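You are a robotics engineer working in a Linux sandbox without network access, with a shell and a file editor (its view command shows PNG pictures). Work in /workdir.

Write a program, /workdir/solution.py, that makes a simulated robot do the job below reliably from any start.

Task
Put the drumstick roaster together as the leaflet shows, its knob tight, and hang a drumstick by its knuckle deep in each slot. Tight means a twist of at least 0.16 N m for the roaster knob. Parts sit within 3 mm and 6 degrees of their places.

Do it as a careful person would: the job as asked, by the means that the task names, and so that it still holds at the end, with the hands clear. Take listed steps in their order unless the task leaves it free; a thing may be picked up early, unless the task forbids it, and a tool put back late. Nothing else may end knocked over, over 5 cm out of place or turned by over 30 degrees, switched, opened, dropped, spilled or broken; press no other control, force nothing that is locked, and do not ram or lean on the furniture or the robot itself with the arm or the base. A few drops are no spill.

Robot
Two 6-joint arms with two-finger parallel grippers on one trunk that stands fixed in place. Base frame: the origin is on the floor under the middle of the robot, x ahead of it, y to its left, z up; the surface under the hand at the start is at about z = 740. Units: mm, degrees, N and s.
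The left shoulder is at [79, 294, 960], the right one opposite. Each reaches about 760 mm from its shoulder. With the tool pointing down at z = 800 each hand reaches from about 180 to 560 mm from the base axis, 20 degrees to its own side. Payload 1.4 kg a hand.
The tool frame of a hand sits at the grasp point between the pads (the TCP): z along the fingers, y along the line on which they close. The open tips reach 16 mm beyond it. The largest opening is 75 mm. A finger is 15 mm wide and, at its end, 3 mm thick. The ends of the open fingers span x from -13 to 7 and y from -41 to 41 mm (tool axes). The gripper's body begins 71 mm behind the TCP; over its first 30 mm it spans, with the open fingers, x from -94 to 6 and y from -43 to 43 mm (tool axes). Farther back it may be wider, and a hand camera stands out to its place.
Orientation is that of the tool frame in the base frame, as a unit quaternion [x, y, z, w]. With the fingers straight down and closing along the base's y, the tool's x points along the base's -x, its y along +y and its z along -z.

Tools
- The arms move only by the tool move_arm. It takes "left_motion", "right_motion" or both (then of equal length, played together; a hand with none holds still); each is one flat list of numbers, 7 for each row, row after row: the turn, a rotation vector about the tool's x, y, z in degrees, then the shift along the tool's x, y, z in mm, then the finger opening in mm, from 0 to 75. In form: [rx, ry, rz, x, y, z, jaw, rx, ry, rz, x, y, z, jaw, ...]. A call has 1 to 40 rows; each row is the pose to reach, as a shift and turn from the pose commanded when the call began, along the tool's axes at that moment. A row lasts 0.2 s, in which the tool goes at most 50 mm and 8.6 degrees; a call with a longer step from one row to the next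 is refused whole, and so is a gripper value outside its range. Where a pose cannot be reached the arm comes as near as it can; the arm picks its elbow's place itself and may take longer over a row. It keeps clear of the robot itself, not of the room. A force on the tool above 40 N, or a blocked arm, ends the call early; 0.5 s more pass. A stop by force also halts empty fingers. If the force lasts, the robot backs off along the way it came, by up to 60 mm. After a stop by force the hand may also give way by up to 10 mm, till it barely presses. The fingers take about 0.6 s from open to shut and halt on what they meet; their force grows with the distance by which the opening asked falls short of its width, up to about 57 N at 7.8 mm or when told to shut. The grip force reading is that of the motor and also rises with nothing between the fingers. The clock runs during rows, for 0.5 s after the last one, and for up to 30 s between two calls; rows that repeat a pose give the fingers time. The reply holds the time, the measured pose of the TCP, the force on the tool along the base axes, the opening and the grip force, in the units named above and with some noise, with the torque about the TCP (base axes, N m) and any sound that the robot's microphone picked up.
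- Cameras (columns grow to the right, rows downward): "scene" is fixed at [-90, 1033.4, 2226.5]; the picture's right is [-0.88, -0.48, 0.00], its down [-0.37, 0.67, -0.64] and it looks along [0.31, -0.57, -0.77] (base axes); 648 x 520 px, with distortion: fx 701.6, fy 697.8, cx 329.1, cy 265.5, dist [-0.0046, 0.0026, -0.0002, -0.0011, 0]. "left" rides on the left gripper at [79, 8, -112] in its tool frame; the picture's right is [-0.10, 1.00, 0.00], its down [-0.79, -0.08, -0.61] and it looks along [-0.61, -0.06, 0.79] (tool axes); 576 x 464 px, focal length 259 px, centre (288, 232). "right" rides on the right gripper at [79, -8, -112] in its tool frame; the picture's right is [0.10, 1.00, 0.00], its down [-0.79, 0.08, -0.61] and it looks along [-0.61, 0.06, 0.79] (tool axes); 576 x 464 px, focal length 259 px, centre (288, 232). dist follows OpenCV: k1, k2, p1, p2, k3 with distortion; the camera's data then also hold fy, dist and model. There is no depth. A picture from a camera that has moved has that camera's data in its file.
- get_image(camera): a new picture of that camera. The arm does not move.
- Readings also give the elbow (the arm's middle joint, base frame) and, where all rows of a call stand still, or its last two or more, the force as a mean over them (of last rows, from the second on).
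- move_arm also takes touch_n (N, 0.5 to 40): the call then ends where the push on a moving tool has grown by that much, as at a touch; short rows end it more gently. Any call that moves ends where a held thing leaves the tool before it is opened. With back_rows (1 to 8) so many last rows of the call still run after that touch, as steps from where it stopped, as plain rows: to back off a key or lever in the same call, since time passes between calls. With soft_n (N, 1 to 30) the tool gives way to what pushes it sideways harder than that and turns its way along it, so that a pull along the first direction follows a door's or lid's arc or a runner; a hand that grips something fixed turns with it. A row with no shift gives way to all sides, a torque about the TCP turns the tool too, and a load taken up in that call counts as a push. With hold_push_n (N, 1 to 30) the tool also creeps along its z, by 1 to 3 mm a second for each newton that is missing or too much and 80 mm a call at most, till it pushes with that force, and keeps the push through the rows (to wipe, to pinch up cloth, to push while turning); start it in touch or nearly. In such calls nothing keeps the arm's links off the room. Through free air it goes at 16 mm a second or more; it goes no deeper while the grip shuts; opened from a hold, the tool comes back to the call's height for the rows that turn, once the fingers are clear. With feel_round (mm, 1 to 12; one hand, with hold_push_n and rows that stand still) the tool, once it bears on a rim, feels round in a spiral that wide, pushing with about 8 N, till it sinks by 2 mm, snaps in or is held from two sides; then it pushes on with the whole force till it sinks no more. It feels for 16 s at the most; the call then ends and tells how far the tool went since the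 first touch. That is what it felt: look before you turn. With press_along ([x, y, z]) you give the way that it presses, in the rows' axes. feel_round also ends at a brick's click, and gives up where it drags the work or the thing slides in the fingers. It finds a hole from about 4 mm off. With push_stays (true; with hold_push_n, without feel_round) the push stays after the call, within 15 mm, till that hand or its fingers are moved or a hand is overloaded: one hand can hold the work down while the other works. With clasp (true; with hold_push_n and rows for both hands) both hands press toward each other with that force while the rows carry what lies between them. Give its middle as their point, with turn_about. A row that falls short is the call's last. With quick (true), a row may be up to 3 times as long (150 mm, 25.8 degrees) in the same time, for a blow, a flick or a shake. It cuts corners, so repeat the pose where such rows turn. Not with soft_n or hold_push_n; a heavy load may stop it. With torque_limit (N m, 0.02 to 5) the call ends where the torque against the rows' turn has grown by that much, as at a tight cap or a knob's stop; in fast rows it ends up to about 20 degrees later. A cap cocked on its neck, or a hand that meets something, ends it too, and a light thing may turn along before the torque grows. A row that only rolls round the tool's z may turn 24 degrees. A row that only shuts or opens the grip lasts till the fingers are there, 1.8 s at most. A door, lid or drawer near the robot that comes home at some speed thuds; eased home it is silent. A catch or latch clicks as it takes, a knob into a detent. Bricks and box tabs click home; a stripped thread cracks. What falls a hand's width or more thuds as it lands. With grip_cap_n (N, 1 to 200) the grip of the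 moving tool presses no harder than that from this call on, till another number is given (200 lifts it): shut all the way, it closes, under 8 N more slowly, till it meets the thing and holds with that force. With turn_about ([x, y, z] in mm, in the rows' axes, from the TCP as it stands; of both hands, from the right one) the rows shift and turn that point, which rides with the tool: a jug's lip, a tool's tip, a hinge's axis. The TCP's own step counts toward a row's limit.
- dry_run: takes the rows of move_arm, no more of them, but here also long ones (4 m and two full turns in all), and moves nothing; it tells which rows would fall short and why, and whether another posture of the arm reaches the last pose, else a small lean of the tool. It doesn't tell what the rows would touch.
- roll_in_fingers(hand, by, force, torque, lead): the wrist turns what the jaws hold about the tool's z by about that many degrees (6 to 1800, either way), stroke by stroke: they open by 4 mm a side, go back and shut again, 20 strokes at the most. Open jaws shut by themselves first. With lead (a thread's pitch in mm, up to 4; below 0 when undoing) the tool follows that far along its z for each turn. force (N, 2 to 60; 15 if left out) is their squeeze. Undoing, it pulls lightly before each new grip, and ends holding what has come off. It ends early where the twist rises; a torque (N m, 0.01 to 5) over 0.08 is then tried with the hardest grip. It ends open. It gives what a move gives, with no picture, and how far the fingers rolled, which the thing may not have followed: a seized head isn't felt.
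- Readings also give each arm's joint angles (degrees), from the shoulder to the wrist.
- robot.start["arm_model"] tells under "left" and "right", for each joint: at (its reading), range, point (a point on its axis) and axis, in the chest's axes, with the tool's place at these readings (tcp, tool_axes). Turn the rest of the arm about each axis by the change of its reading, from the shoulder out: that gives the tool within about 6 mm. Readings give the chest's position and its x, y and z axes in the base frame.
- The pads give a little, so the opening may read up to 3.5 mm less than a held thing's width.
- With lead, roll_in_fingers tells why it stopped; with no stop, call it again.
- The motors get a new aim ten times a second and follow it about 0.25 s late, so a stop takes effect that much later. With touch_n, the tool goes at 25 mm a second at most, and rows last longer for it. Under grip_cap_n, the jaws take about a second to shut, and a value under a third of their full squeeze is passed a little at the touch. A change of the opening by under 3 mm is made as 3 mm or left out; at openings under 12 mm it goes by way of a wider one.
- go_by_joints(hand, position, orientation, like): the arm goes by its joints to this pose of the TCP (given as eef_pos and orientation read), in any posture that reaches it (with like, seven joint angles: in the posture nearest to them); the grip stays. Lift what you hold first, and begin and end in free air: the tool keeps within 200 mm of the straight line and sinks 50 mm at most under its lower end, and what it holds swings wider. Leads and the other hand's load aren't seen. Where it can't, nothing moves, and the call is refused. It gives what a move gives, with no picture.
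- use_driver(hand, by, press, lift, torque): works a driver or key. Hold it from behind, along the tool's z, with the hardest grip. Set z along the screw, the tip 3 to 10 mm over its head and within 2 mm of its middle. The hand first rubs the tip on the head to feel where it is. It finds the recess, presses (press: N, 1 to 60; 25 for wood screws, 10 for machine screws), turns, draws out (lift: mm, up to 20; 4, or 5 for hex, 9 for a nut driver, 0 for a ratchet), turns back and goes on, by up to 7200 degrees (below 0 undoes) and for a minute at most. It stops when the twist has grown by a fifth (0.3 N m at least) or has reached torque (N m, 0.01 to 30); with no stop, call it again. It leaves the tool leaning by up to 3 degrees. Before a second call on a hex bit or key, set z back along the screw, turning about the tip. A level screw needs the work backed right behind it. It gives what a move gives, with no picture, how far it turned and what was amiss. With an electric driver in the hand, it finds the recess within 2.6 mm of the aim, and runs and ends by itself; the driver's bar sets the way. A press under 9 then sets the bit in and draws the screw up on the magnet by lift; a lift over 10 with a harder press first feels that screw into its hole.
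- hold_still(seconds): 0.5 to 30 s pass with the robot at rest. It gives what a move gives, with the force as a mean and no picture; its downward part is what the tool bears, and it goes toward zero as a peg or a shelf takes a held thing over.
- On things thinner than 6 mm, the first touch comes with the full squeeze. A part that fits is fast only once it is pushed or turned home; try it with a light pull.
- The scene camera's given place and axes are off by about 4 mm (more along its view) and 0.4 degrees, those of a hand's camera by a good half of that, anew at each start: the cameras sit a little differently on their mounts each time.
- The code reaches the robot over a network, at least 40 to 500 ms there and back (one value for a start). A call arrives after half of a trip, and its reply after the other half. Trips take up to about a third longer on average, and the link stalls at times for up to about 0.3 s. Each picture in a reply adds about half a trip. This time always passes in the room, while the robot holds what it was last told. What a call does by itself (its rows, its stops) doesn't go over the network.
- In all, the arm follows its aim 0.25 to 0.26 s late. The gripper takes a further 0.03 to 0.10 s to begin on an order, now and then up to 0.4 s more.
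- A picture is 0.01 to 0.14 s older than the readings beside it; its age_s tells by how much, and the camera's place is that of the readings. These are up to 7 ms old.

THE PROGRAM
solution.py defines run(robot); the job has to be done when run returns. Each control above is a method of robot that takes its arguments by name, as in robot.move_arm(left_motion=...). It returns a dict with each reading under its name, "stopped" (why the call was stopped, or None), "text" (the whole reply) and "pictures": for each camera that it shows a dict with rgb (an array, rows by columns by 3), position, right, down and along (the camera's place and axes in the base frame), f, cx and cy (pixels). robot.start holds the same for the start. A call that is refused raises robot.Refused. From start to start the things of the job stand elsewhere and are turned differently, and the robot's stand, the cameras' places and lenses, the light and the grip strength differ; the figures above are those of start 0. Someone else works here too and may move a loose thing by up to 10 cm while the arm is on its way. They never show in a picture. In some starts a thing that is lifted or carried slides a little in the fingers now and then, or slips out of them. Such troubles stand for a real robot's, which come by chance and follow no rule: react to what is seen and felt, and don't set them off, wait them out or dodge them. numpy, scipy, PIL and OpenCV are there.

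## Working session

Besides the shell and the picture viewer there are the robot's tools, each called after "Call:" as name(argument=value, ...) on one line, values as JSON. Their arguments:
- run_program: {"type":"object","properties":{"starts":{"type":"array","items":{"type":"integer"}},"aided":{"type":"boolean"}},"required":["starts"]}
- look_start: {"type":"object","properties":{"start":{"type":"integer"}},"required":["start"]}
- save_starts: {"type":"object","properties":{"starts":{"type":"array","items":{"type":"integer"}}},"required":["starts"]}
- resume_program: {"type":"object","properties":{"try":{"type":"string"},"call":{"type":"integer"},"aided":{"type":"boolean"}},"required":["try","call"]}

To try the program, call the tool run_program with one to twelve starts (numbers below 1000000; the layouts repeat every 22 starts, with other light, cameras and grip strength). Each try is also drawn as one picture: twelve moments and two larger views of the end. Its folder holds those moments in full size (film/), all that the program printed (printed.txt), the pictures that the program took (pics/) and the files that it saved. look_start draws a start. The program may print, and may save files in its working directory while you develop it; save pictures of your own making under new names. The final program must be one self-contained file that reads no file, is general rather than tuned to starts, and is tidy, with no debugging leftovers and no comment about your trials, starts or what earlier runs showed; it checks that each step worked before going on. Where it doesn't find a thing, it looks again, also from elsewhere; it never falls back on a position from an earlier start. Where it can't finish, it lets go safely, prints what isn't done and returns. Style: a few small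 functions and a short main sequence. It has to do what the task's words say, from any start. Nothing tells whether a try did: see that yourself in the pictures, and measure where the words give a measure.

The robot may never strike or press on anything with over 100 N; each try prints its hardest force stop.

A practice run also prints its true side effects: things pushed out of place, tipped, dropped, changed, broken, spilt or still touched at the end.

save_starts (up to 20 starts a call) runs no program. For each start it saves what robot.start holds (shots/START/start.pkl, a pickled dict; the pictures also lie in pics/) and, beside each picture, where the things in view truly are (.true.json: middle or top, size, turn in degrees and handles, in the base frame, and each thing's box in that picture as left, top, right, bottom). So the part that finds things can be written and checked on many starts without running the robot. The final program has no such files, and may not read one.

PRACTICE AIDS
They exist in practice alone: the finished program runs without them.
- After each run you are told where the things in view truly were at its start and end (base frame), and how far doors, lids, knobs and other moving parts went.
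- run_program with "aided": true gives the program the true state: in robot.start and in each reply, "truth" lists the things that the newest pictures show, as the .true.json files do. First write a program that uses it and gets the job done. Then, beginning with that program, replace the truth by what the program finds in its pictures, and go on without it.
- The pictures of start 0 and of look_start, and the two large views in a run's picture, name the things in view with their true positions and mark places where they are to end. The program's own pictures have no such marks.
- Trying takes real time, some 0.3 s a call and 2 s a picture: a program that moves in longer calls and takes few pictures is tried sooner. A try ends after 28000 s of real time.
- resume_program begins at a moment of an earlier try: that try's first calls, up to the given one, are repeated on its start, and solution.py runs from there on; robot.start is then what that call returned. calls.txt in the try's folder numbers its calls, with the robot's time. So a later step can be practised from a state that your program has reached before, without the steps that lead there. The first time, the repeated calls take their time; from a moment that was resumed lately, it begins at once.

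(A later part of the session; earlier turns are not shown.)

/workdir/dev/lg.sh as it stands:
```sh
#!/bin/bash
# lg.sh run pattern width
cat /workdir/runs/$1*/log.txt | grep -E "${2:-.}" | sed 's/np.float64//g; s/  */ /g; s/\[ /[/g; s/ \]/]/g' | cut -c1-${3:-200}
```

```bash
cd /workdir/dev; ./lg.sh 037_start65 'TROUBLE|NOW|AGAIN|STOP|HUNG|HANG|in slot|DRAW|drawn|deep |askew|let go.*stick' 235 | cut -c1-235 | tail -n +3 | head -75
```

```text
[264 526s 149c] NOW pan 0.60 tick 0.74 tick 0.70 tick 0.63 tick 0.65 tick 0.64 tick 0.65 tick 0.58 tick 0.59 tray 0.54 flet 0.62 lder 0.79 knob 0.74 rest 0.00 6
[294 583s 152c] DRAW [-155.64 -108.98 0.] D 586.11 396.35
[307 614s 153c] drawn [32.98 9.42 11.83 2.35 -6.48 -1.92] [5.4 3.9 -3.6] 5.2
[315 631s 153c] DRAW [-34.41 -49.15 0.] D 435.41 381.36
[320 641s 155c] TROUBLE the roaster pan isn't where it should be [('<lambda>', 2092), ('draw_pan', 1746), ('take_hold', 1509), ('locate', 1128), ('check', 1114)]
[358 713s 162c] AGAIN pan 0.61 tick 0.69 tick 0.68 tick 0.67 tick 0.63 tick 0.62 tick 0.63 tick 0.62 tick 0.58 tray 0.57 flet 0.62 lder 0.74 rest 0.00
[358 713s 162c] NOW pan 0.61 tick 0.69 tick 0.68 tick 0.67 tick 0.63 tick 0.62 tick 0.63 tick 0.62 tick 0.58 tray 0.57 flet 0.62 lder 0.74 rest 0.00 7
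[358 713s 162c] DRAW [-45. -77.94 0.] D 442.73 368.08
[370 741s 163c] drawn [12.1 12.75 2.16 1.83 -2.69 1.37] [3.3 7. 0.2] 4.9
[378 758s 164c] CHECKPOINT drawn MB 576 call 378
[446 1013s 166c] STOP stopped in row 33 (right hand): the torque grew by the amount asked; the commanded pose is now the measured one []
[454 1031s 167c] STOP stopped in row 8 (right hand): the torque grew by the amount asked; the commanded pose is now the measured one []
[474 1069s 169c] HANG slot 0 lean 22.5
[500 1126s 175c] deep 66.29 lean 1.06
[500 1126s 175c] askew -5.49
[507 1138s 176c] HUNG 0 66.28 [-2.38 5.12 -1.79 1.8 1.09 -0.04]
[520 1167s 177c] HANG slot 4 lean 30.0
[546 1221s 185c] deep 65.95 lean 1.23
[546 1221s 185c] askew -4.59
[553 1235s 186c] HUNG 4 67.56 [-1.19 -0.67 -1.69 -0.13 0.08 0.]
[566 1262s 187c] HANG slot 1 lean 22.5
[593 1322s 197c] deep 65.78 lean 1.12
[593 1322s 197c] askew -0.94
[599 1336s 198c] HUNG 1 66.73 [-4.54 4.92 -2.63 2.34 2.2 -0.04]
[612 1363s 199c] HANG slot 5 lean 30.0
[640 1425s 208c] deep 64.59 lean 1.18
[640 1425s 208c] askew -0.37
[646 1438s 208c] HUNG 5 67.42 [-0.86 -0.65 -1.25 0.04 0.14 -0.]
[659 1466s 210c] HANG slot 7 lean 22.5
[687 1534s 224c] deep 66.54 lean 1.23
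[687 1534s 224c] askew 0.1
[694 1548s 224c] HUNG 7 66.31 [-0.03 0.08 -2.24 -0.24 0.05 0.]
[709 1580s 225c] HANG slot 3 lean 30.0
[736 1646s 234c] deep 63.81 lean 1.33
[736 1646s 234c] askew 3.07
[742 1654s 235c] HUNG 3 66.9 [-0.47 0.56 -1.71 0.75 -0.28 -0.01]
[756 1683s 236c] HANG slot 2 lean 30.0
[780 1733s 243c] deep 64.94 lean 1.36
[780 1733s 243c] askew 5.41
[786 1741s 244c] HUNG 2 66.18 [3.92 3.12 -2.07 1.84 -1.81 -0.04]
[798 1768s 246c] HANG slot 6 lean 30.0
[824 1826s 253c] deep 65.17 lean 1.19
[824 1826s 253c] askew 3.78
[830 1838s 254c] HUNG 6 66.17 [-0.79 -0.43 -1.83 -0.32 -0.13 0.01]
[866 1905s 263c] AGAIN pan 0.68 tickH 0.58 tickH 0.63 tickH 0.63 tickH 0.53 tickH 0.64 tickH 0.18 tickH 0.58 tickH 0.66 tray 0.55 flet 0.69 lder 0.79 rest 0.00
[866 1905s 264c] in slot 0 0.57
[866 1905s 264c] NOW pan 0.68 tick 0.58 tick 0.63 tick 0.63 tick 0.53 tick 0.64 tick 0.58 tick 0.66 tray 0.55 flet 0.69 lder 0.79 rest 0.00 tick 0.57 7 3:66.7 2:65.4 7:68.6 6:68.4 5:68.2 1:74.9 4:67.8
[889 1959s 273c] deep 66.11 lean 1.18
[889 1959s 273c] askew 2.49
[895 1973s 274c] HUNG 1 66.48 [-2.2 4.19 -2.24 2.01 0.69 -0.04]
[895 1973s 287c] TROUBLE no grip will do for the drumstick [('hang_one', 2012), ('fetch', 1535), ('plan', 1426)]
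[933 2055s 295c] AGAIN pan 0.68 tickH 0.56 tickH 0.63 tickH 0.64 tickH 0.59 tickH 0.69 tickH 0.63 tickH 0.64 tray 0.53 flet 0.63 lder 0.78 rest 0.00 tick 0.68
[933 2055s 296c] in slot 0 0.65
[933 2055s 296c] NOW pan 0.68 tick 0.56 tick 0.63 tick 0.64 tick 0.59 tick 0.69 tick 0.63 tick 0.64 tray 0.53 flet 0.63 lder 0.78 rest 0.00 tick 0.68 tick 0.65 7 3:66.6 2:65.8 7:68.5 6:68.3 5:68.1 1:66.9 4:67.7
[933 2055s 309c] TROUBLE no grip will do for the drumstick [('hang_one', 2012), ('fetch', 1535), ('plan', 1426)]
[971 2140s 318c] AGAIN pan 0.68 tickH 0.56 tickH 0.59 tickH 0.54 tickH 0.55 tickH 0.66 tickH 0.60 tickH 0.63 tray 0.56 flet 0.67 lder 0.76 rest 0.00 tick 0.55 tick 0.57
[971 2140s 319c] in slot 0 0.44
[971 2140s 319c] NOW pan 0.68 tick 0.56 tick 0.59 tick 0.54 tick 0.55 tick 0.66 tick 0.60 tick 0.63 tray 0.56 flet 0.67 lder 0.76 rest 0.00 tick 0.57 tick 0.44 7 3:66.7 2:67.4 7:69.5 6:67.7 5:66.8 1:68.0 4:66.8 0:86.9
[974 2154s 320c] TROUBLE the drumstick isn't where it should be [('hang_deeper', 2028), ('take_hold', 1505), ('locate', 1128), ('check', 1114)]
[1012 2219s 329c] AGAIN pan 0.68 tickH 0.57 tickH 0.65 tickH 0.65 tickH 0.57 tickH 0.64 tickH 0.64 tickH 0.67 tray 0.56 flet 0.67 lder 0.78 rest 0.00 tick 0.50 tickH 0.48
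[1012 2219s 330c] in slot 0 0.5
[1012 2219s 330c] NOW pan 0.68 tick 0.57 tick 0.65 tick 0.65 tick 0.57 tick 0.64 tick 0.64 tick 0.67 tray 0.56 flet 0.67 lder 0.78 rest 0.00 tick 0.48 tick 0.50 7 3:66.3 2:66.1 7:68.7 6:67.4 5:67.5 1:67.4 4:67.3
[1012 2219s 345c] TROUBLE no grip will do for the drumstick [('hang_one', 2012), ('fetch', 1535), ('plan', 1426)]
[1050 2304s 352c] AGAIN pan 0.68 tickH 0.62 tickH 0.63 tickH 0.65 tickH 0.58 tickH 0.67 tickH 0.64 tickH 0.69 tray 0.54 flet 0.64 lder 0.79 rest 0.00 tick 0.61 tick 0.62
[1050 2304s 353c] in slot 0 0.6
[1050 2304s 353c] NOW pan 0.68 tick 0.62 tick 0.63 tick 0.65 tick 0.58 tick 0.67 tick 0.64 tick 0.69 tray 0.54 flet 0.64 lder 0.79 rest 0.00 tick 0.61 tick 0.62 tick 0.60 7 3:66.4 2:65.8 7:69.0 6:67.8 5:67.4 1:67.6 4:67.2
[1050 2304s 368c] TROUBLE no grip will do for the drumstick [('hang_one', 2012), ('fetch', 1535), ('plan', 1426)]
[1088 2390s 377c] AGAIN pan 0.68 tickH 0.56 tickH 0.65 tickH 0.52 tickH 0.61 tickH 0.65 tickH 0.60 tickH 0.64 tray 0.54 flet 0.64 lder 0.76 rest 0.00 tick 0.61 tick 0.59 tick 0.58
[1088 2390s 378c] in slot 0 0.55
[1088 2390s 378c] NOW pan 0.68 tick 0.56 tick 0.65 tick 0.52 tick 0.61 tick 0.65 tick 0.60 tick 0.64 tray 0.54 flet 0.64 lder 0.76 rest 0.00 tick 0.61 tick 0.59 tick 0.58 tick 0.55 7 3:66.5 2:66.0 7:69.0 6:68.1 5:67.8 1:67.4 4:67.6
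[1088 2390s 392c] TROUBLE no grip will do for the drumstick [('hang_one', 2012), ('fetch', 1535), ('plan', 1426)]
```

```bash
cd /workdir; ls; ls src dev runs; wc -l src/*.py
```

```text
__pycache__
dev
pics
runs
shots
solution.py
src
start0
viz
dev:
__pycache__
ba.py
ba2.py
build.sh
dims.py
dry.py
e1.py
e60.py
e61.py
ed.py
env.py
fitkin.py
kin.py
lg.sh
lib.py
ml.py
mont.py
mv.py
old.py
res.py
sn.py
t1.py
t10.py
t11.py
t12.py
t13.py
t14.py
t15.py
t16.py
t17.py
t18.py
t19.py
t2.py
t20.py
t21.py
t22.py
t23.py
t24.py
t25.py
t26.py
t27.py
t28.py
t29.py
t3.py
t30.py
t31.py
t32.py
t33.py
t34.py
t35.py
t36.py
t37.py
t38.py
t39.py
t4.py
t40.py
t41.py
t42.py
t43.py
t44.py
t45.py
t46.py
t47.py
t48.py
t5.py
t50.py
t51.py
t52.py
t53.py
t54.py
t55.py
t6.py
t7.py
t8.py
t9.py
tab.py
tail.py
x1.py
x2.py
yaw.py

runs:
020_start1
020_start7
021_start1
021_start4
021_start7
033_start24
033_start27
033_start28
033_start29
033_start45
033_start9
034_start29
035_start52
035_start54
035_start55
035_start56
035_start58
035_start59
036_start54
036_start60
036_start61
036_start62
036_start64
036_start65
037_start65
037_start66
037_start67
037_start68
037_start71
037_start72

src:
a_base.py
b_shapes.py
c_parts.py
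d_kin.py
e_view.py
f_fit.py
g_arm.py
h_cell.py
i_find.py
j_grip.py
k_handle.py
l_build.py
m_knob.py
n_hang.py
o_main.py
   115 src/a_base.py
   171 src/b_shapes.py
    67 src/c_parts.py
    99 src/d_kin.py
   195 src/e_view.py
   122 src/f_fit.py
   138 src/g_arm.py
   118 src/h_cell.py
   293 src/i_find.py
   113 src/j_grip.py
   151 src/k_handle.py
    91 src/l_build.py
   154 src/m_knob.py
   206 src/n_hang.py
    91 src/o_main.py
  2124 total
```

```bash
cd /workdir; cat src/n_hang.py src/o_main.py
```

```text
# ---------------------------------------------------------------- hanging the drumsticks

KNUCKLE, KNUCKLE_WIDTH = 111, 23.5   # where the knuckle is on a drumstick
NECK = 102.8                         # where a hanging drumstick meets the wheel's top
DEEP, MOUTH, OUTSIDE = 66.5, 81, 104 # how far from the post it is at the end of a slot, at its mouth, and before it
FIRM = 25                            # the grip's force on a knuckle
RAISED = 5.5                         # how much higher than it will hang it is slid in


def knuckle_grip(lean):
    """The tool's pose in the frame of a drumstick that it holds by the knuckle."""
    return pose(KNUCKLE * UP, aim(lean, 0)) @ pose((2, 0, -PAD))


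def in_slot(wheel, slot, radius=DEEP, raised=0, turned=0):
    return wheel.pose @ pose(np.multiply.outer(radius, level(360 / SLOTS * slot)) + np.multiply.outer(4 - NECK + raised, UP), spin(turned))


def hanging_costs(cell, arm, slot, grips):
    """What speaks against sliding a drumstick into the slot, by each of these grips and each way round."""
    wheel, turns = cell.the(WHEEL), np.arange(0, 360, 10)
    outer, inner = (in_slot(wheel, slot, radius, RAISED, turns) @ grips[:, None] for radius in (OUTSIDE + 15, DEEP))
    stops = arm.chain.solve(np.stack([outer, inner, inner @ pose(-BACK * UP), moved(outer, 15 * UP)]))
    joints, costs = joint_room(stops - arm.chain.errors[:6]).min(0), np.full(outer.shape[:2], np.inf)
    good = joints > 6
    if good.any():
        gaps = cell.room(arm, stops[:3, good].reshape(-1, 6), 40, [wheel, *cell.all(DRUMSTICK)]).reshape(3, -1).min(0)
        lean = 1 + inner[good][:, 2, 2] + 0.5 * (stops[1, good, 5] / 60) ** 2
        costs[good] = np.where(gaps > 5, 12 / joints[good] + 8 / np.maximum(gaps, 5) + lean, np.inf)
    return costs, turns


def gap_between(arm, angles, other, other_angles):
    (centres, radii), (balls, widths) = arm.balls(angles, 56), other.balls(other_angles, 56)
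    return (norm(centres[:, :, None] - balls[:, None], axis=-1) - radii[:, None] - widths).min()


def meeting(cell, giver, taker, grip, count=1500):
    """Poses of both tools in which one hand can take the drumstick from the other by this grip."""
    for freedom in (40, 70, 90, 90, 90):
        places = DICE.uniform((300, -200, TABLE + 120), (520, 200, TABLE + 240 + freedom), (count, 3))
        pitches, yaws, rolls = DICE.uniform(-freedom, freedom, (3, count))
        taking = pose(places, aim(15 + freedom / 2 + 0.6 * pitches, heading((places - taker.chain.base).T) + yaws, rolls))[:, None]
        sticks = taking @ inverse(grip) @ pose(axes=spin(np.arange(0, 360, 15)))
        giving, taking = np.broadcast_arrays(sticks @ inverse(giver.hold), taking)
        giving, taking, sticks = (poses.reshape(-1, 4, 4) for poses in (giving, taking, sticks))
        stops = [arm.chain.solve(np.stack([tools, tools @ pose(-BACK * UP)], 1)) for arm, tools in ((giver, giving), (taker, taking))]
        joints = np.minimum(joint_room(stops[0]), joint_room(stops[1])).min(1)
        costs = 15 / np.maximum(joints - 6, 0.01) + (sticks[:, 2, 3] - TABLE) / 100 + 2 * (1 - sticks[:, 2, 2])
        costs += np.maximum(cell.scan.top.distance(sticks[:, :2, 3]) + 130, 0) / 40
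        for k in np.argsort(costs)[:min((costs < 2 + freedom / 10).sum(), 400)]:
            if (min(cell.room(arm, angles[k], OPEN, [giver.held]).min() for arm, angles in zip((giver, taker), stops)) > 25
                    and gap_between(giver, stops[0][k, :1], taker, stops[1][k]) > 42 - 0.3 * freedom
                    and gaps_to(cell.scenery(giver.held), apply(sticks[k], DRUMSTICK.skin), 0) > 30):
                log('meeting', freedom, costs[k], joints[k], taking[k, :3, 3], stops[0][k, 0].round(), stops[1][k, 0].round(), 'tilt', tilt(sticks[k]))
                return giving[k], taking[k]
    raise Trouble("the hands find no place to meet")


def hand_over(cell, giver, taker, grip):
    """Pass a drumstick that is held by its meat to the other hand, which takes it by the knuckle."""
    stick = giver.held
    taker.grip(OPEN)
    for _ in range(3):
        giving, taking = meeting(cell, giver, taker, grip)
        turned = inverse(giving @ giver.hold) @ taking
        cell.go(giver, giving)
        cell.go(taker, taking @ pose(-BACK * UP))
        views = [taker.look()]
        locate(cell, stick, views, (3, 3, 3, 0.1), [giver.hand], others=slips(giver))
        giver.hold = inverse(giver.tool) @ stick.pose
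        if norm(difference(taking, stick.pose @ turned)) < 22:
            break
    taker.grip(55)
    with way_back(taker):
        taker.settle(stick.pose @ turned @ pose(-12 * UP), within=(2, 3))
        views.append(taker.look())
        views[1].spread = VIEW_SPREAD / 20
        locate(cell, stick, views, (2.5, 2.5, 2.5, 0.1), [giver.hand])
        giver.hold = inverse(giver.tool) @ stick.pose
        close_on(taker, stick, stick.pose @ turned, FIRM, KNUCKLE_WIDTH)
    taker.load = DRUMSTICK.mass
    release(giver)


def sight_slot(cell, arm, stick):
    """Find the wheel, as this arm sees it, and with both cameras a drumstick at it."""
    wheel, other = cell.the(WHEEL), cell.other(arm)
    own, beside, hands = arm.look(), other.look(), [arm.hand, other.hand]
    own.spread = beside.spread = VIEW_SPREAD / 5
    find_top(cell, [own], (2, 1.5, 0.5, 3), hands)
    twin = fit(Body(WHEEL, wheel.pose), [beside], cell.scenery(wheel) + hands, (3, 3, 0.5, 0.5))
    log('twin', twin.support, difference(wheel.pose, twin.pose))
    beside.pose = wheel.pose @ inverse(twin.pose) @ beside.pose
    locate(cell, stick, [own, beside] if twin.support > 0.4 else [own], (2, 2, 2, 0.1), hands, 0.33, slips(arm))
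    if arm.held:
        arm.hold = inverse(arm.tool) @ stick.pose


def slide_in(cell, arm, slot):
    """Slide the drumstick that the arm holds by its knuckle to the end of the slot, and leave it there."""
    stick, wheel, other = arm.held, cell.the(WHEEL), cell.other(arm)
    costs, turns = hanging_costs(cell, arm, slot, inverse(arm.hold)[None])
    if costs.min() == np.inf:
        raise Trouble("the drumstick can't be brought to its slot as it is held")

    def tool_at(radius, raised):
        return in_slot(wheel, slot, radius, raised, turns[costs.argmin()]) @ inverse(arm.hold)

    cell.go(arm, tool_at(OUTSIDE + 15, RAISED + 10), pace=20)
    neck = apply(in_slot(wheel, slot, OUTSIDE - 15), NECK * UP)
    stops = arm.solve(np.array([tool_at(DEEP, 0), tool_at(DEEP, 0) @ pose(-BACK * UP)]))
    watch(cell, other, neck, arm.chain.camera(arm.tool)[:3, 3] - neck, stops)
    with way_back(arm):
        push_in(cell, arm, tool_at)
    askew = wrap(heading(wheel.pose[:, 0]) - heading(cell.the(PAN).pose[:, 0]), 90)
    log('askew', askew)
    if abs(askew) > 3:    # the drumstick takes the wheel back toward the middle of its play
        carry_along([wheel, *hanging(cell).values()], about(wheel.place, spin(-np.clip(askew, -4, 4))))
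    arm.settle(tool_at(DEEP - 3, 0.5), size=2.4, tries=1)
    release(arm)
    stick.pose = in_slot(wheel, slot)
    sight_slot(cell, arm, stick)
    log('HUNG', slot, depth(wheel, stick), difference(in_slot(wheel, slot), stick.pose))


def push_in(cell, arm, tool_at):
    """Line the drumstick up with the slot and push it in; the arm and the post give way, so the aim lies beyond the end."""
    stick, wheel = arm.held, cell.the(WHEEL)
    for beyond in range(4, 13, 2):
        if depth(wheel, stick) > MOUTH:
            sight_slot(cell, arm, stick)
            arm.settle(tool_at(OUTSIDE - 4, RAISED))
            log('mouth', difference(tool_at(OUTSIDE - 4, RAISED), arm.tool), 'hold', apply(arm.hold, KNUCKLE * UP))
        radii = np.r_[np.arange(depth(wheel, stick), DEEP - beyond, -1.5), [DEEP - beyond] * 3]
        arm.shiver(arm.solve(tool_at(radii, RAISED)), np.r_[np.full(len(radii) - 3, 2), 1.6, 1.2, 0])
        log('slid', beyond, depth(wheel, stick), neck_place(wheel, stick)[2] - 4)
        sight_slot(cell, arm, stick)
        log('deep', depth(wheel, stick), 'lean', tilt(wheel.pose))
        if depth(wheel, stick) < DEEP + 3:
            return
        if depth(wheel, stick) > MOUTH:
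            arm.slide(tool_at(OUTSIDE + 4, RAISED))
    raise Trouble("a drumstick won't go into its slot")


def neck_place(wheel, stick):
    return apply(inverse(wheel.pose) @ stick.pose, NECK * UP)


def depth(wheel, stick):
    """How far the drumstick's neck is from the post."""
    return norm(neck_place(wheel, stick)[:2])


def hanging(cell, within=WHEEL.radius):
    """The drumsticks that hang on the wheel within this distance of the post, by slot."""
    return {round(heading(neck_place(wheel, stick)) * SLOTS / 360) % SLOTS: stick
            for wheel in cell.all(WHEEL) if wheel in cell.built for stick in cell.all(DRUMSTICK)
            if depth(wheel, stick) < within and abs(neck_place(wheel, stick)[2]) < 20 and tilt(stick.pose) < 30}


def best_slot(cell, arm, slots):
    """The slot that the arm serves next, so as to keep the wheel balanced: its cost, the slot, the grip and the way round."""
    wheel, grips_there, ways = cell.the(WHEEL), knuckle_grip(np.arange(15, 50, 7.5)), level(np.arange(SLOTS) * 360 / SLOTS)

    def rank(slot):
        return norm(ways[[slot, *hanging(cell)]].sum(0)).round(1), -norm(in_slot(wheel, slot)[:3, 3] - arm.chain.base)

    for slot in sorted(slots, key=rank):
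        costs, turns = hanging_costs(cell, arm, slot, grips_there)
        if costs.min() < np.inf:
            return costs.min(), slot, grips_there[costs.min(1).argmin()], turns[costs.min(0).argmin()]
    return np.inf, None, None, None


def hang_one(cell):
    """One hand picks a drumstick up by its meat; the other takes it by the knuckle and hangs it in a free slot."""
    hung = hanging(cell)
    loose = [stick for stick in cell.all(DRUMSTICK) if stick not in hung.values()]
    if not loose:
        raise Trouble("no more drumsticks are to be seen")
    options = {arm: best_slot(cell, cell.other(arm), set(range(SLOTS)) - set(hung)) for arm in cell.arms}
    there = np.array([[2 * options[arm][0]] for arm in cell.arms])
    giver = fetch(cell, min(loose, key=lambda stick: (best_grips(cell, stick, stick.pose)[0] + there).min()), there)
    _, slot, grip, _ = options[giver]
    log('HANG slot', slot, 'lean', np.degrees(np.arccos(-grip[2, 2])))
    hand_over(cell, giver, cell.other(giver), grip)
    slide_in(cell, cell.other(giver), slot)
    checkpoint(cell, 'hung')


def hang_deeper(cell, slot):
    """Take a drumstick that hangs near the mouth of its slot out, and slide it in again."""
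    stick, wheel = hanging(cell)[slot], cell.the(WHEEL)
    arm = min(cell.arms, key=lambda arm: best_slot(cell, arm, [slot])[0])
    _, _, grip, turned = best_slot(cell, arm, [slot])
    if grip is None:
        raise Trouble("a drumstick that hangs too far out is beyond reach")
    stick.pose = in_slot(wheel, slot, depth(wheel, stick), 0, turned)
    take_hold(cell, arm, stick, stick.pose @ grip, FIRM, KNUCKLE_WIDTH)
    arm.load = DRUMSTICK.mass
    arm.slide(*in_slot(wheel, slot, np.array([depth(wheel, stick), OUTSIDE + 15]), RAISED, turned) @ inverse(arm.hold), pace=4)
    slide_in(cell, arm, slot)


# ---------------------------------------------------------------- the job

def find_roaster(cell):
    """Find the pan in the scan, near where it was or farther off, and with it all that is on it."""
    pan, scan = cell.the(PAN), cell.scan
    cell.built = cell.built or [pan]
    parts, found = cell.built + list(hanging(cell).values()), scan.refit(Body(PAN, pan.pose), cell.scenery(pan))
    if found.support < 0.5:
        found = best_of([found] + scan.find(PAN, RESTS[PAN][0], scan.around(pan.place, 250), cell.scenery(*parts), 3))
    check(found, 0.33)
    carry_along(parts, found.pose @ inverse(pan.pose))
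    if cell.built[1:]:
        find_top(cell, best_views(scan.views, cell.built[-1]), least=0.3)


def find_on_post(cell):
    """See whether the next part is on the post rather than elsewhere, and whether it is home."""
    for shape, (below, over, _, home) in list(SEATS.items())[len(cell.built) - 1:][:1]:
        base, scenery = cell.the(below), cell.scenery(*cell.all(shape))
        guesses = [Body(shape, base.pose @ pose(height * UP)) for height in np.arange(home, over + 10, 10)]
        best = best_of([cell.scan.refit(guess, scenery) for guess in guesses])
        log('on post', shape.name, best.support, best.place - base.place, [b.support for b in cell.all(shape)])
        if best.support > max([part.support for part in cell.all(shape)], default=0.55):
            cell.things = scenery + [best]
        cell.built += [part for part in cell.all(shape) if seated(part, base)]


def find_in_slots(cell):
    """Look for drumsticks in the slots that are thought to be free."""
    for slot in set(range(SLOTS)) - set(hanging(cell)) if cell.tight else ():
        guesses = [Body(DRUMSTICK, in_slot(cell.the(WHEEL), slot, radius)) for radius in (DEEP, DEEP + 13)]
        best = best_of([cell.scan.refit(guess, cell.things) for guess in guesses])
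        log('in slot', slot, best.support)
        cell.things += [best] * bool(best.support > 0.42)


def look_again(cell):
    """Survey the table anew, and find each thing where it was, where it belongs, or anywhere else."""
    views, cell.scan = survey(cell), None
    cell.scan = Scan(views)
    take_stock(cell, cell.scan, [[PAN]])
    find_roaster(cell)
    hung = hanging(cell).values()
    lost = [body for body in cell.scenery(*cell.built, *cell.all(REST))
            if cell.scan.refit(body, cell.things).support < (0.33 if body in hung else 0.56 if body.shape.small else 0.5)]
    log('AGAIN', *[f"{b.shape.name[-4:]}{'H' * (b in hung)} {b.support:.2f}" for b in cell.scenery(*cell.built[1:])])
    cell.things = cell.scenery(*lost)
    find_in_slots(cell)
    take_stock(cell, cell.scan, GROUPS, [body for body in lost if body not in hung])
    find_on_post(cell)
    cell.things += [body for body in lost if body.shape in (TRAY, HOLDER, LEAFLET) and not cell.all(body.shape)]
    log('NOW', *[f"{b.shape.name[-4:]} {b.support:.2f}" for b in cell.scenery(*cell.built[1:])], len(cell.built), *[f"{k}:{depth(cell.the(WHEEL), s):.1f}" for k, s in hanging(cell).items()])


def to_do(cell):
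    """The steps that are still to be done, in their order, each with its name."""
    hung, deep = hanging(cell), hanging(cell, DEEP + 5)
    steps = [(f"fit the {shape.name}", functools.partial(fit_part, cell, shape)) for shape in list(SEATS)[max(len(cell.built) - 1, 0):]]
    steps += [("tighten the knob", lambda: (draw_pan(cell, cell.right), tighten(cell, cell.right)))] * (not cell.tight)
    steps += [("hang a drumstick deeper", functools.partial(hang_deeper, cell, slot)) for slot in hung if slot not in deep]
    return steps + [("hang a drumstick", functools.partial(hang_one, cell))] * (SLOTS - len(hung))


def work(cell):
    """Look at how things stand, do what is left to do, and look at the outcome."""
    for arm in cell.arms:
        let_go(cell, arm)
    (look_again if cell.scan else get_bearings)(cell)
    checkpoint(cell, 'start of work')
    while to_do(cell):
        to_do(cell)[0][1]()
        if not to_do(cell):
            look_again(cell)


def run(robot):
    cell, failures = Cell(robot), []
    while failures.count(len(to_do(cell))) < 6 and len(failures) < 25:
        try:
            work(cell)
            print("The roaster is put together, and a drumstick hangs in each slot.")
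            return
        except Exception as trouble:
            log('TROUBLE', trouble, [(f.name, f.lineno) for f in _tb.extract_tb(trouble.__traceback__)][2:]); checkpoint(cell, 'trouble')
            print("Starting over:", trouble)
            failures.append(len(to_do(cell)))
    for arm in cell.arms:
            let_go(cell, arm)
            cell.go(arm, parked(arm))
    print("Not done:", ", ".join(name for name, _ in to_do(cell)) or "the last check")
```

```bash
cd /workdir; cat dev/mv.py dev/lg.sh dev/tail.py dev/x1.py dev/x2.py dev/build.sh; dev/lg.sh 037_start65 'HANG|HUNG|deep|slid|mouth|askew|CHECKPOINT|TROUBLE|AGAIN|NOW|in slot' 170 | head -90
```

```text
"""mv.py RUN name : when a thing moved (truth)"""
from env import *
for d in sorted(glob.glob(f'/workdir/runs/{sys.argv[1]}*')):
    f=open(d+'/rec.pkl','rb'); n=-1; prev={}; out=[]
    while True:
        try: name,k,r=pickle.load(f)
        except EOFError: break
        n+=1
        for t in r.get('truth') or []:
            if any(t['name'].endswith(q) for q in sys.argv[2:]):
                c=np.array(t['centre']); p=prev.get(t['name'])
                if p is None or norm(c-p)>2.5: out.append(f"{n}:{t['name'][-5:]}{c.astype(int).tolist()}"); prev[t['name']]=c
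    print(d[-10:],' '.join(out)[:900])
#!/bin/bash
# lg.sh run pattern width
cat /workdir/runs/$1*/log.txt | grep -E "${2:-.}" | sed 's/np.float64//g; s/  */ /g; s/\[ /[/g; s/ \]/]/g' | cut -c1-${3:-200}

# ======== dev tail
import pickle as _pk, sys as _sys, time as _time, os as _os, io as _io, traceback as _tb
np.set_printoptions(precision=2,suppress=True,linewidth=190)
_G=globals()
class _P(_pk.Pickler):
    def persistent_id(s,o):
        if isinstance(o,_Rec): return ('robot',)
        if isinstance(o,(Shape,Body)):
            for k,v in _G.items():
                if v is o and k.isupper(): return ('g',k)
        if isinstance(o,type) and _G.get(o.__name__) is o and o.__module__==Arm.__module__: return ('g',o.__name__)
    def reducer_override(s,o):
        t=type(o)
        if t.__module__==Arm.__module__ and _G.get(t.__name__) is t:
            d=dict(o.__dict__)
            if t is View: d.pop('logs',0); d.pop('field',0)
            if t is Shape: d['templates']={}
            if t is Scan: d['maps']={}
            if t is Outline or t is Prism or t is Turned: pass
            return (object.__new__,(t,),d)
        return NotImplemented
def _dump(o,f):
    with open(f,'wb') as h: _P(h).dump(o)
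def _load(f,robot=None):
    class U(_pk.Unpickler):
        def persistent_load(s,i): return robot if i[0]=='robot' else _G[i[1]]
    return U(open(f,'rb')).load()
class _Rec:
    def __init__(s,robot):
        s.r=robot; s.start=robot.start; s.Refused=robot.Refused; s.n=0; s.last=robot.start; s.t=robot.start.get('time',0); s.truth=robot.start.get('truth'); s.f=open('rec.pkl','wb'); _pk.dump(('start',{},dict(robot.start)),s.f)
    def __getattr__(s,name):
        def call(**k):
            r=getattr(s.r,name)(**k); s.n+=1; s.last=r; s.t=r.get('time',s.t); s.truth=r.get('truth') or s.truth
            _pk.dump((name,k,dict(r)),s.f); s.f.flush()
            if 'sound' in r['text'] or 'heard' in r['text']: log('SOUND',[l for l in r['text'].split('\n') if 'sound' in l or 'heard' in l])
            return r
        return call
_LOG=None; _R=None
def log(*a):
    global _LOG
    if _LOG is None: _LOG=open('log.txt','w')
    print(f'[{_R.n} {_R.t:.0f}s {_time.process_time():.0f}c]' if _R else '',*[round(float(x),2) if isinstance(x,(float,np.floating)) else x for x in a],file=_LOG,flush=True)
def checkpoint(cell,tag):
    import resource; _dump((cell,tag,_R.n),f'cp_{_R.n}.pkl'); log('CHECKPOINT',tag,'MB',resource.getrusage(0).ru_maxrss//1000,'call',_R.n)
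def _begin(robot,cp=None):
    global _R
    _R=_Rec(robot)
    if cp:
        cell,tag,_R.n=_load(cp,_R)
        for a in cell.arms:
            if 'load' not in a.__dict__: a.load=0; a.droop=DROOP
        return cell
    return Cell(_R)
def draw(view,bodies,around=None,size=None,out=420,scenery=(),fitted=True,plain=False):
    keep=view.pose
    if fitted and hasattr(view,'fitted'): view.pose=view.fitted
    b=bodies[0]; c=view.project(b.middle if around is None else np.array(around,float)); r=size or b.shape.reach*1.1
    r=r*view.focal/max(20,((b.middle if around is None else around)-view.eye)@view.pose[:3,2]); k=out/(2*r)
    M=np.array([[-k,0,out/2+k*c[0]],[0,-k,out/2+k*c[1]]])
    im=cv2.warpAffine(view.rgb[:,:,::-1].copy(),M,(out,out),flags=cv2.INTER_CUBIC); im=(255*(im/255.)**0.6).astype(np.uint8)
    for b in ([] if plain else bodies):
        t=Trace(view,b,[*scenery,*bodies],3)
        for p,s in zip(t.pixels,t.support()):
            q=M@np.r_[p,1]; cv2.circle(im,(int(q[0]*16),int(q[1]*16)),16,(0,255,255) if s>0.35 else (255,0,255),-1,cv2.LINE_AA,4)
    view.pose=keep
    return im
def snap(tag,views,bodies,cell,around=None,size=None,but=()):
    if _R is None: return
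    _os.makedirs('snap',exist_ok=True); name=f'snap/{_R.n:04d}_{tag}'
    cv2.imwrite(name+'.jpg',np.hstack([draw(v,bodies,around,size or max(50,bodies[0].shape.reach*1.2),360,cell.scenery(*bodies,*but)) for v in views]))
    _dump((views,bodies,cell.scenery(*bodies,*but)),name+'.pkl')
def tell(*bodies):
    if _R is None or not _R.truth: return
    out=[]
    for b in bodies:
        c=[t for t in _R.truth if t['name'].endswith(b.shape.name) or (b.shape is TRAY and t['name']=='sheet pan')]
        if c:
            t=min(c,key=lambda t:norm(b.middle-t['centre'])); out.append(f"{b.shape.name[-5:]} {t['centre']} err {b.middle-t['centre']} tilt {t['tilt']}/{tilt(b.pose):.1f} yaw {t['yaw']:.0f}/{heading(b.pose[:,0]):.0f}")
    log('      true:',' | '.join(out))
_Cell=Cell
def run(robot, _run=run):
    global _R
    _R=_Rec(robot); _run(_R); log('END')

def run(robot, _run=run):
    cell=_begin(robot,'/workdir/runs/033_start29/cp_311.pkl')
    try:
        tighten(cell,cell.right)
        hang_one(cell); hang_one(cell)
        keep=_G['slide_in']
        def bad(*a): raise Trouble('test')
        _G['slide_in']=bad
        try: hang_one(cell)
        except Trouble: pass
        _G['slide_in']=keep
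        for arm in cell.arms: let_go(cell,arm)
        look_again(cell)
        hang_one(cell)
    except Exception as trouble:
        log('TROUBLE', trouble, [(f.name, f.lineno) for f in _tb.extract_tb(trouble.__traceback__)])
#!/bin/bash
# build.sh experiment.py : source parts + dev tail + experiment
cd /workdir; cat src/*.py dev/tail.py $1 > solution.py; python -m py_compile solution.py && wc -l solution.py
[38 65s 93c] CHECKPOINT start of work MB 547 call 38
[75 162s 96c] CHECKPOINT done roaster post MB 547 call 75
[108 223s 101c] CHECKPOINT done smoke cup MB 547 call 108
[141 283s 105c] CHECKPOINT done smoke cup lid MB 547 call 141
[173 338s 109c] CHECKPOINT done spacer tube MB 547 call 173
[206 392s 113c] CHECKPOINT done slotted wheel MB 547 call 206
[226 457s 141c] TROUBLE the roaster knob had to be put down, to be gripped anew [('fit_part', 1628), ('fetch', 1543)]
[226 457s 141c] CHECKPOINT trouble MB 547 call 226
[264 526s 148c] AGAIN pan 0.60 tick 0.74 tick 0.70 tick 0.63 tick 0.65 tick 0.64 tick 0.65 tick 0.58 tick 0.59 tray 0.54 flet 0.62 lder 0.79 knob 0.74 rest 0.00
[264 526s 149c] NOW pan 0.60 tick 0.74 tick 0.70 tick 0.63 tick 0.65 tick 0.64 tick 0.65 tick 0.58 tick 0.59 tray 0.54 flet 0.62 lder 0.79 knob 0.74 rest 0.00 6
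[264 526s 149c] CHECKPOINT start of work MB 576 call 264
[294 583s 152c] CHECKPOINT done roaster knob MB 576 call 294
[320 641s 155c] TROUBLE the roaster pan isn't where it should be [('<lambda>', 2092), ('draw_pan', 1746), ('take_hold', 1509), ('locate', 1128), ('check', 1114)]
[320 641s 155c] CHECKPOINT trouble MB 576 call 320
[358 713s 162c] AGAIN pan 0.61 tick 0.69 tick 0.68 tick 0.67 tick 0.63 tick 0.62 tick 0.63 tick 0.62 tick 0.58 tray 0.57 flet 0.62 lder 0.74 rest 0.00
[358 713s 162c] NOW pan 0.61 tick 0.69 tick 0.68 tick 0.67 tick 0.63 tick 0.62 tick 0.63 tick 0.62 tick 0.58 tray 0.57 flet 0.62 lder 0.74 rest 0.00 7
[358 713s 162c] CHECKPOINT start of work MB 576 call 358
[378 758s 164c] CHECKPOINT drawn MB 576 call 378
[461 1043s 168c] CHECKPOINT tight MB 576 call 461
[474 1069s 169c] HANG slot 0 lean 22.5
[497 1119s 171c] mouth [0.52 -0.94 2.19 0.16 0.07 0.02] hold [0.2 -0.41 8.13]
[498 1126s 171c] slid 4 65.79 3.89
[500 1126s 175c] deep 66.29 lean 1.06
[500 1126s 175c] askew -5.49
[507 1138s 176c] HUNG 0 66.28 [-2.38 5.12 -1.79 1.8 1.09 -0.04]
[507 1138s 176c] CHECKPOINT hung MB 576 call 507
[520 1167s 177c] HANG slot 4 lean 30.0
[543 1215s 179c] mouth [0.83 0.67 0.33 0.07 0.1 -0.03] hold [-1.85 0. 6.09]
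[544 1221s 179c] slid 4 63.76 5.5
[546 1221s 185c] deep 65.95 lean 1.23
[546 1221s 185c] askew -4.59
[553 1235s 186c] HUNG 4 67.56 [-1.19 -0.67 -1.69 -0.13 0.08 0.]
[553 1235s 186c] CHECKPOINT hung MB 576 call 553
[566 1262s 187c] HANG slot 1 lean 22.5
[590 1316s 190c] mouth [-0.24 -0.5 0.03 -0.03 0.01 0.02] hold [-3.45 -0.21 7.98]
[591 1322s 190c] slid 4 66.29 6.04
[593 1322s 197c] deep 65.78 lean 1.12
[593 1322s 197c] askew -0.94
[599 1336s 198c] HUNG 1 66.73 [-4.54 4.92 -2.63 2.34 2.2 -0.04]
[599 1336s 198c] CHECKPOINT hung MB 576 call 599
[612 1363s 199c] HANG slot 5 lean 30.0
[637 1418s 202c] mouth [-1.36 0.47 -1.67 -0.02 0.09 0.11] hold [0.53 -0.1 6.6]
[638 1425s 202c] slid 4 63.63 5.49
[640 1425s 208c] deep 64.59 lean 1.18
[640 1425s 208c] askew -0.37
[646 1438s 208c] HUNG 5 67.42 [-0.86 -0.65 -1.25 0.04 0.14 -0.]
[646 1438s 209c] CHECKPOINT hung MB 576 call 646
[659 1466s 210c] HANG slot 7 lean 22.5
[684 1528s 217c] mouth [-0.76 0.04 1.08 0.15 0.04 -0.05] hold [-5.24 -0.4 4.18]
[685 1534s 217c] slid 4 65.05 7.58
[687 1534s 224c] deep 66.54 lean 1.23
[687 1534s 224c] askew 0.1
[694 1548s 224c] HUNG 7 66.31 [-0.03 0.08 -2.24 -0.24 0.05 0.]
[694 1548s 224c] CHECKPOINT hung MB 576 call 694
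[709 1580s 225c] HANG slot 3 lean 30.0
[733 1640s 233c] mouth [-0.79 0.35 -0.42 -0.03 0.04 -0.24] hold [-1.05 0.41 6.97]
[734 1646s 233c] slid 4 62.12 6.12
[736 1646s 234c] deep 63.81 lean 1.33
[736 1646s 234c] askew 3.07
[742 1654s 235c] HUNG 3 66.9 [-0.47 0.56 -1.71 0.75 -0.28 -0.01]
[742 1654s 235c] CHECKPOINT hung MB 576 call 742
[756 1683s 236c] HANG slot 2 lean 30.0
[777 1727s 242c] mouth [0.21 -0.35 -1.43 0.42 0.23 -0.41] hold [0.98 -0.42 9.59]
[778 1733s 242c] slid 4 64.09 4.78
[780 1733s 243c] deep 64.94 lean 1.36
[780 1733s 243c] askew 5.41
[786 1741s 244c] HUNG 2 66.18 [3.92 3.12 -2.07 1.84 -1.81 -0.04]
[786 1741s 244c] CHECKPOINT hung MB 576 call 786
[798 1768s 246c] HANG slot 6 lean 30.0
[821 1820s 248c] mouth [-0.18 0.16 -1.25 0.16 0.09 -0.01] hold [1.7 -0.09 6.78]
[822 1826s 248c] slid 4 63.34 2.88
[824 1826s 253c] deep 65.17 lean 1.19
[824 1826s 253c] askew 3.78
[830 1838s 254c] HUNG 6 66.17 [-0.79 -0.43 -1.83 -0.32 -0.13 0.01]
[830 1838s 254c] CHECKPOINT hung MB 576 call 830
[866 1905s 263c] AGAIN pan 0.68 tickH 0.58 tickH 0.63 tickH 0.63 tickH 0.53 tickH 0.64 tickH 0.18 tickH 0.58 tickH 0.66 tray 0.55 flet 0.69 lder 0.79 rest 0.00
[866 1905s 264c] in slot 0 0.57
[866 1905s 264c] NOW pan 0.68 tick 0.58 tick 0.63 tick 0.63 tick 0.53 tick 0.64 tick 0.58 tick 0.66 tray 0.55 flet 0.69 lder 0.79 rest 0.00 tick 0.57 7 3:66.7 2:65.4 7:68
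[886 1953s 266c] mouth [0.01 0.55 -0.86 -0.13 0.4 -0.06] hold [1.67 0.12 11.29]
[887 1959s 266c] slid 4 64.93 4.69
[889 1959s 273c] deep 66.11 lean 1.18
[889 1959s 273c] askew 2.49
[895 1973s 274c] HUNG 1 66.48 [-2.2 4.19 -2.24 2.01 0.69 -0.04]
[895 1973s 287c] TROUBLE no grip will do for the drumstick [('hang_one', 2012), ('fetch', 1535), ('plan', 1426)]
[895 1973s 287c] CHECKPOINT trouble MB 582 call 895
[933 2055s 295c] AGAIN pan 0.68 tickH 0.56 tickH 0.63 tickH 0.64 tickH 0.59 tickH 0.69 tickH 0.63 tickH 0.64 tray 0.53 flet 0.63 lder 0.78 rest 0.00 tick 0.68
[933 2055s 296c] in slot 0 0.65
[933 2055s 296c] NOW pan 0.68 tick 0.56 tick 0.63 tick 0.64 tick 0.59 tick 0.69 tick 0.63 tick 0.64 tray 0.53 flet 0.63 lder 0.78 rest 0.00 tick 0.68 tick 0.65 7 3:66.6 2
[933 2055s 296c] CHECKPOINT start of work MB 582 call 933
[933 2055s 309c] TROUBLE no grip will do for the drumstick [('hang_one', 2012), ('fetch', 1535), ('plan', 1426)]
```

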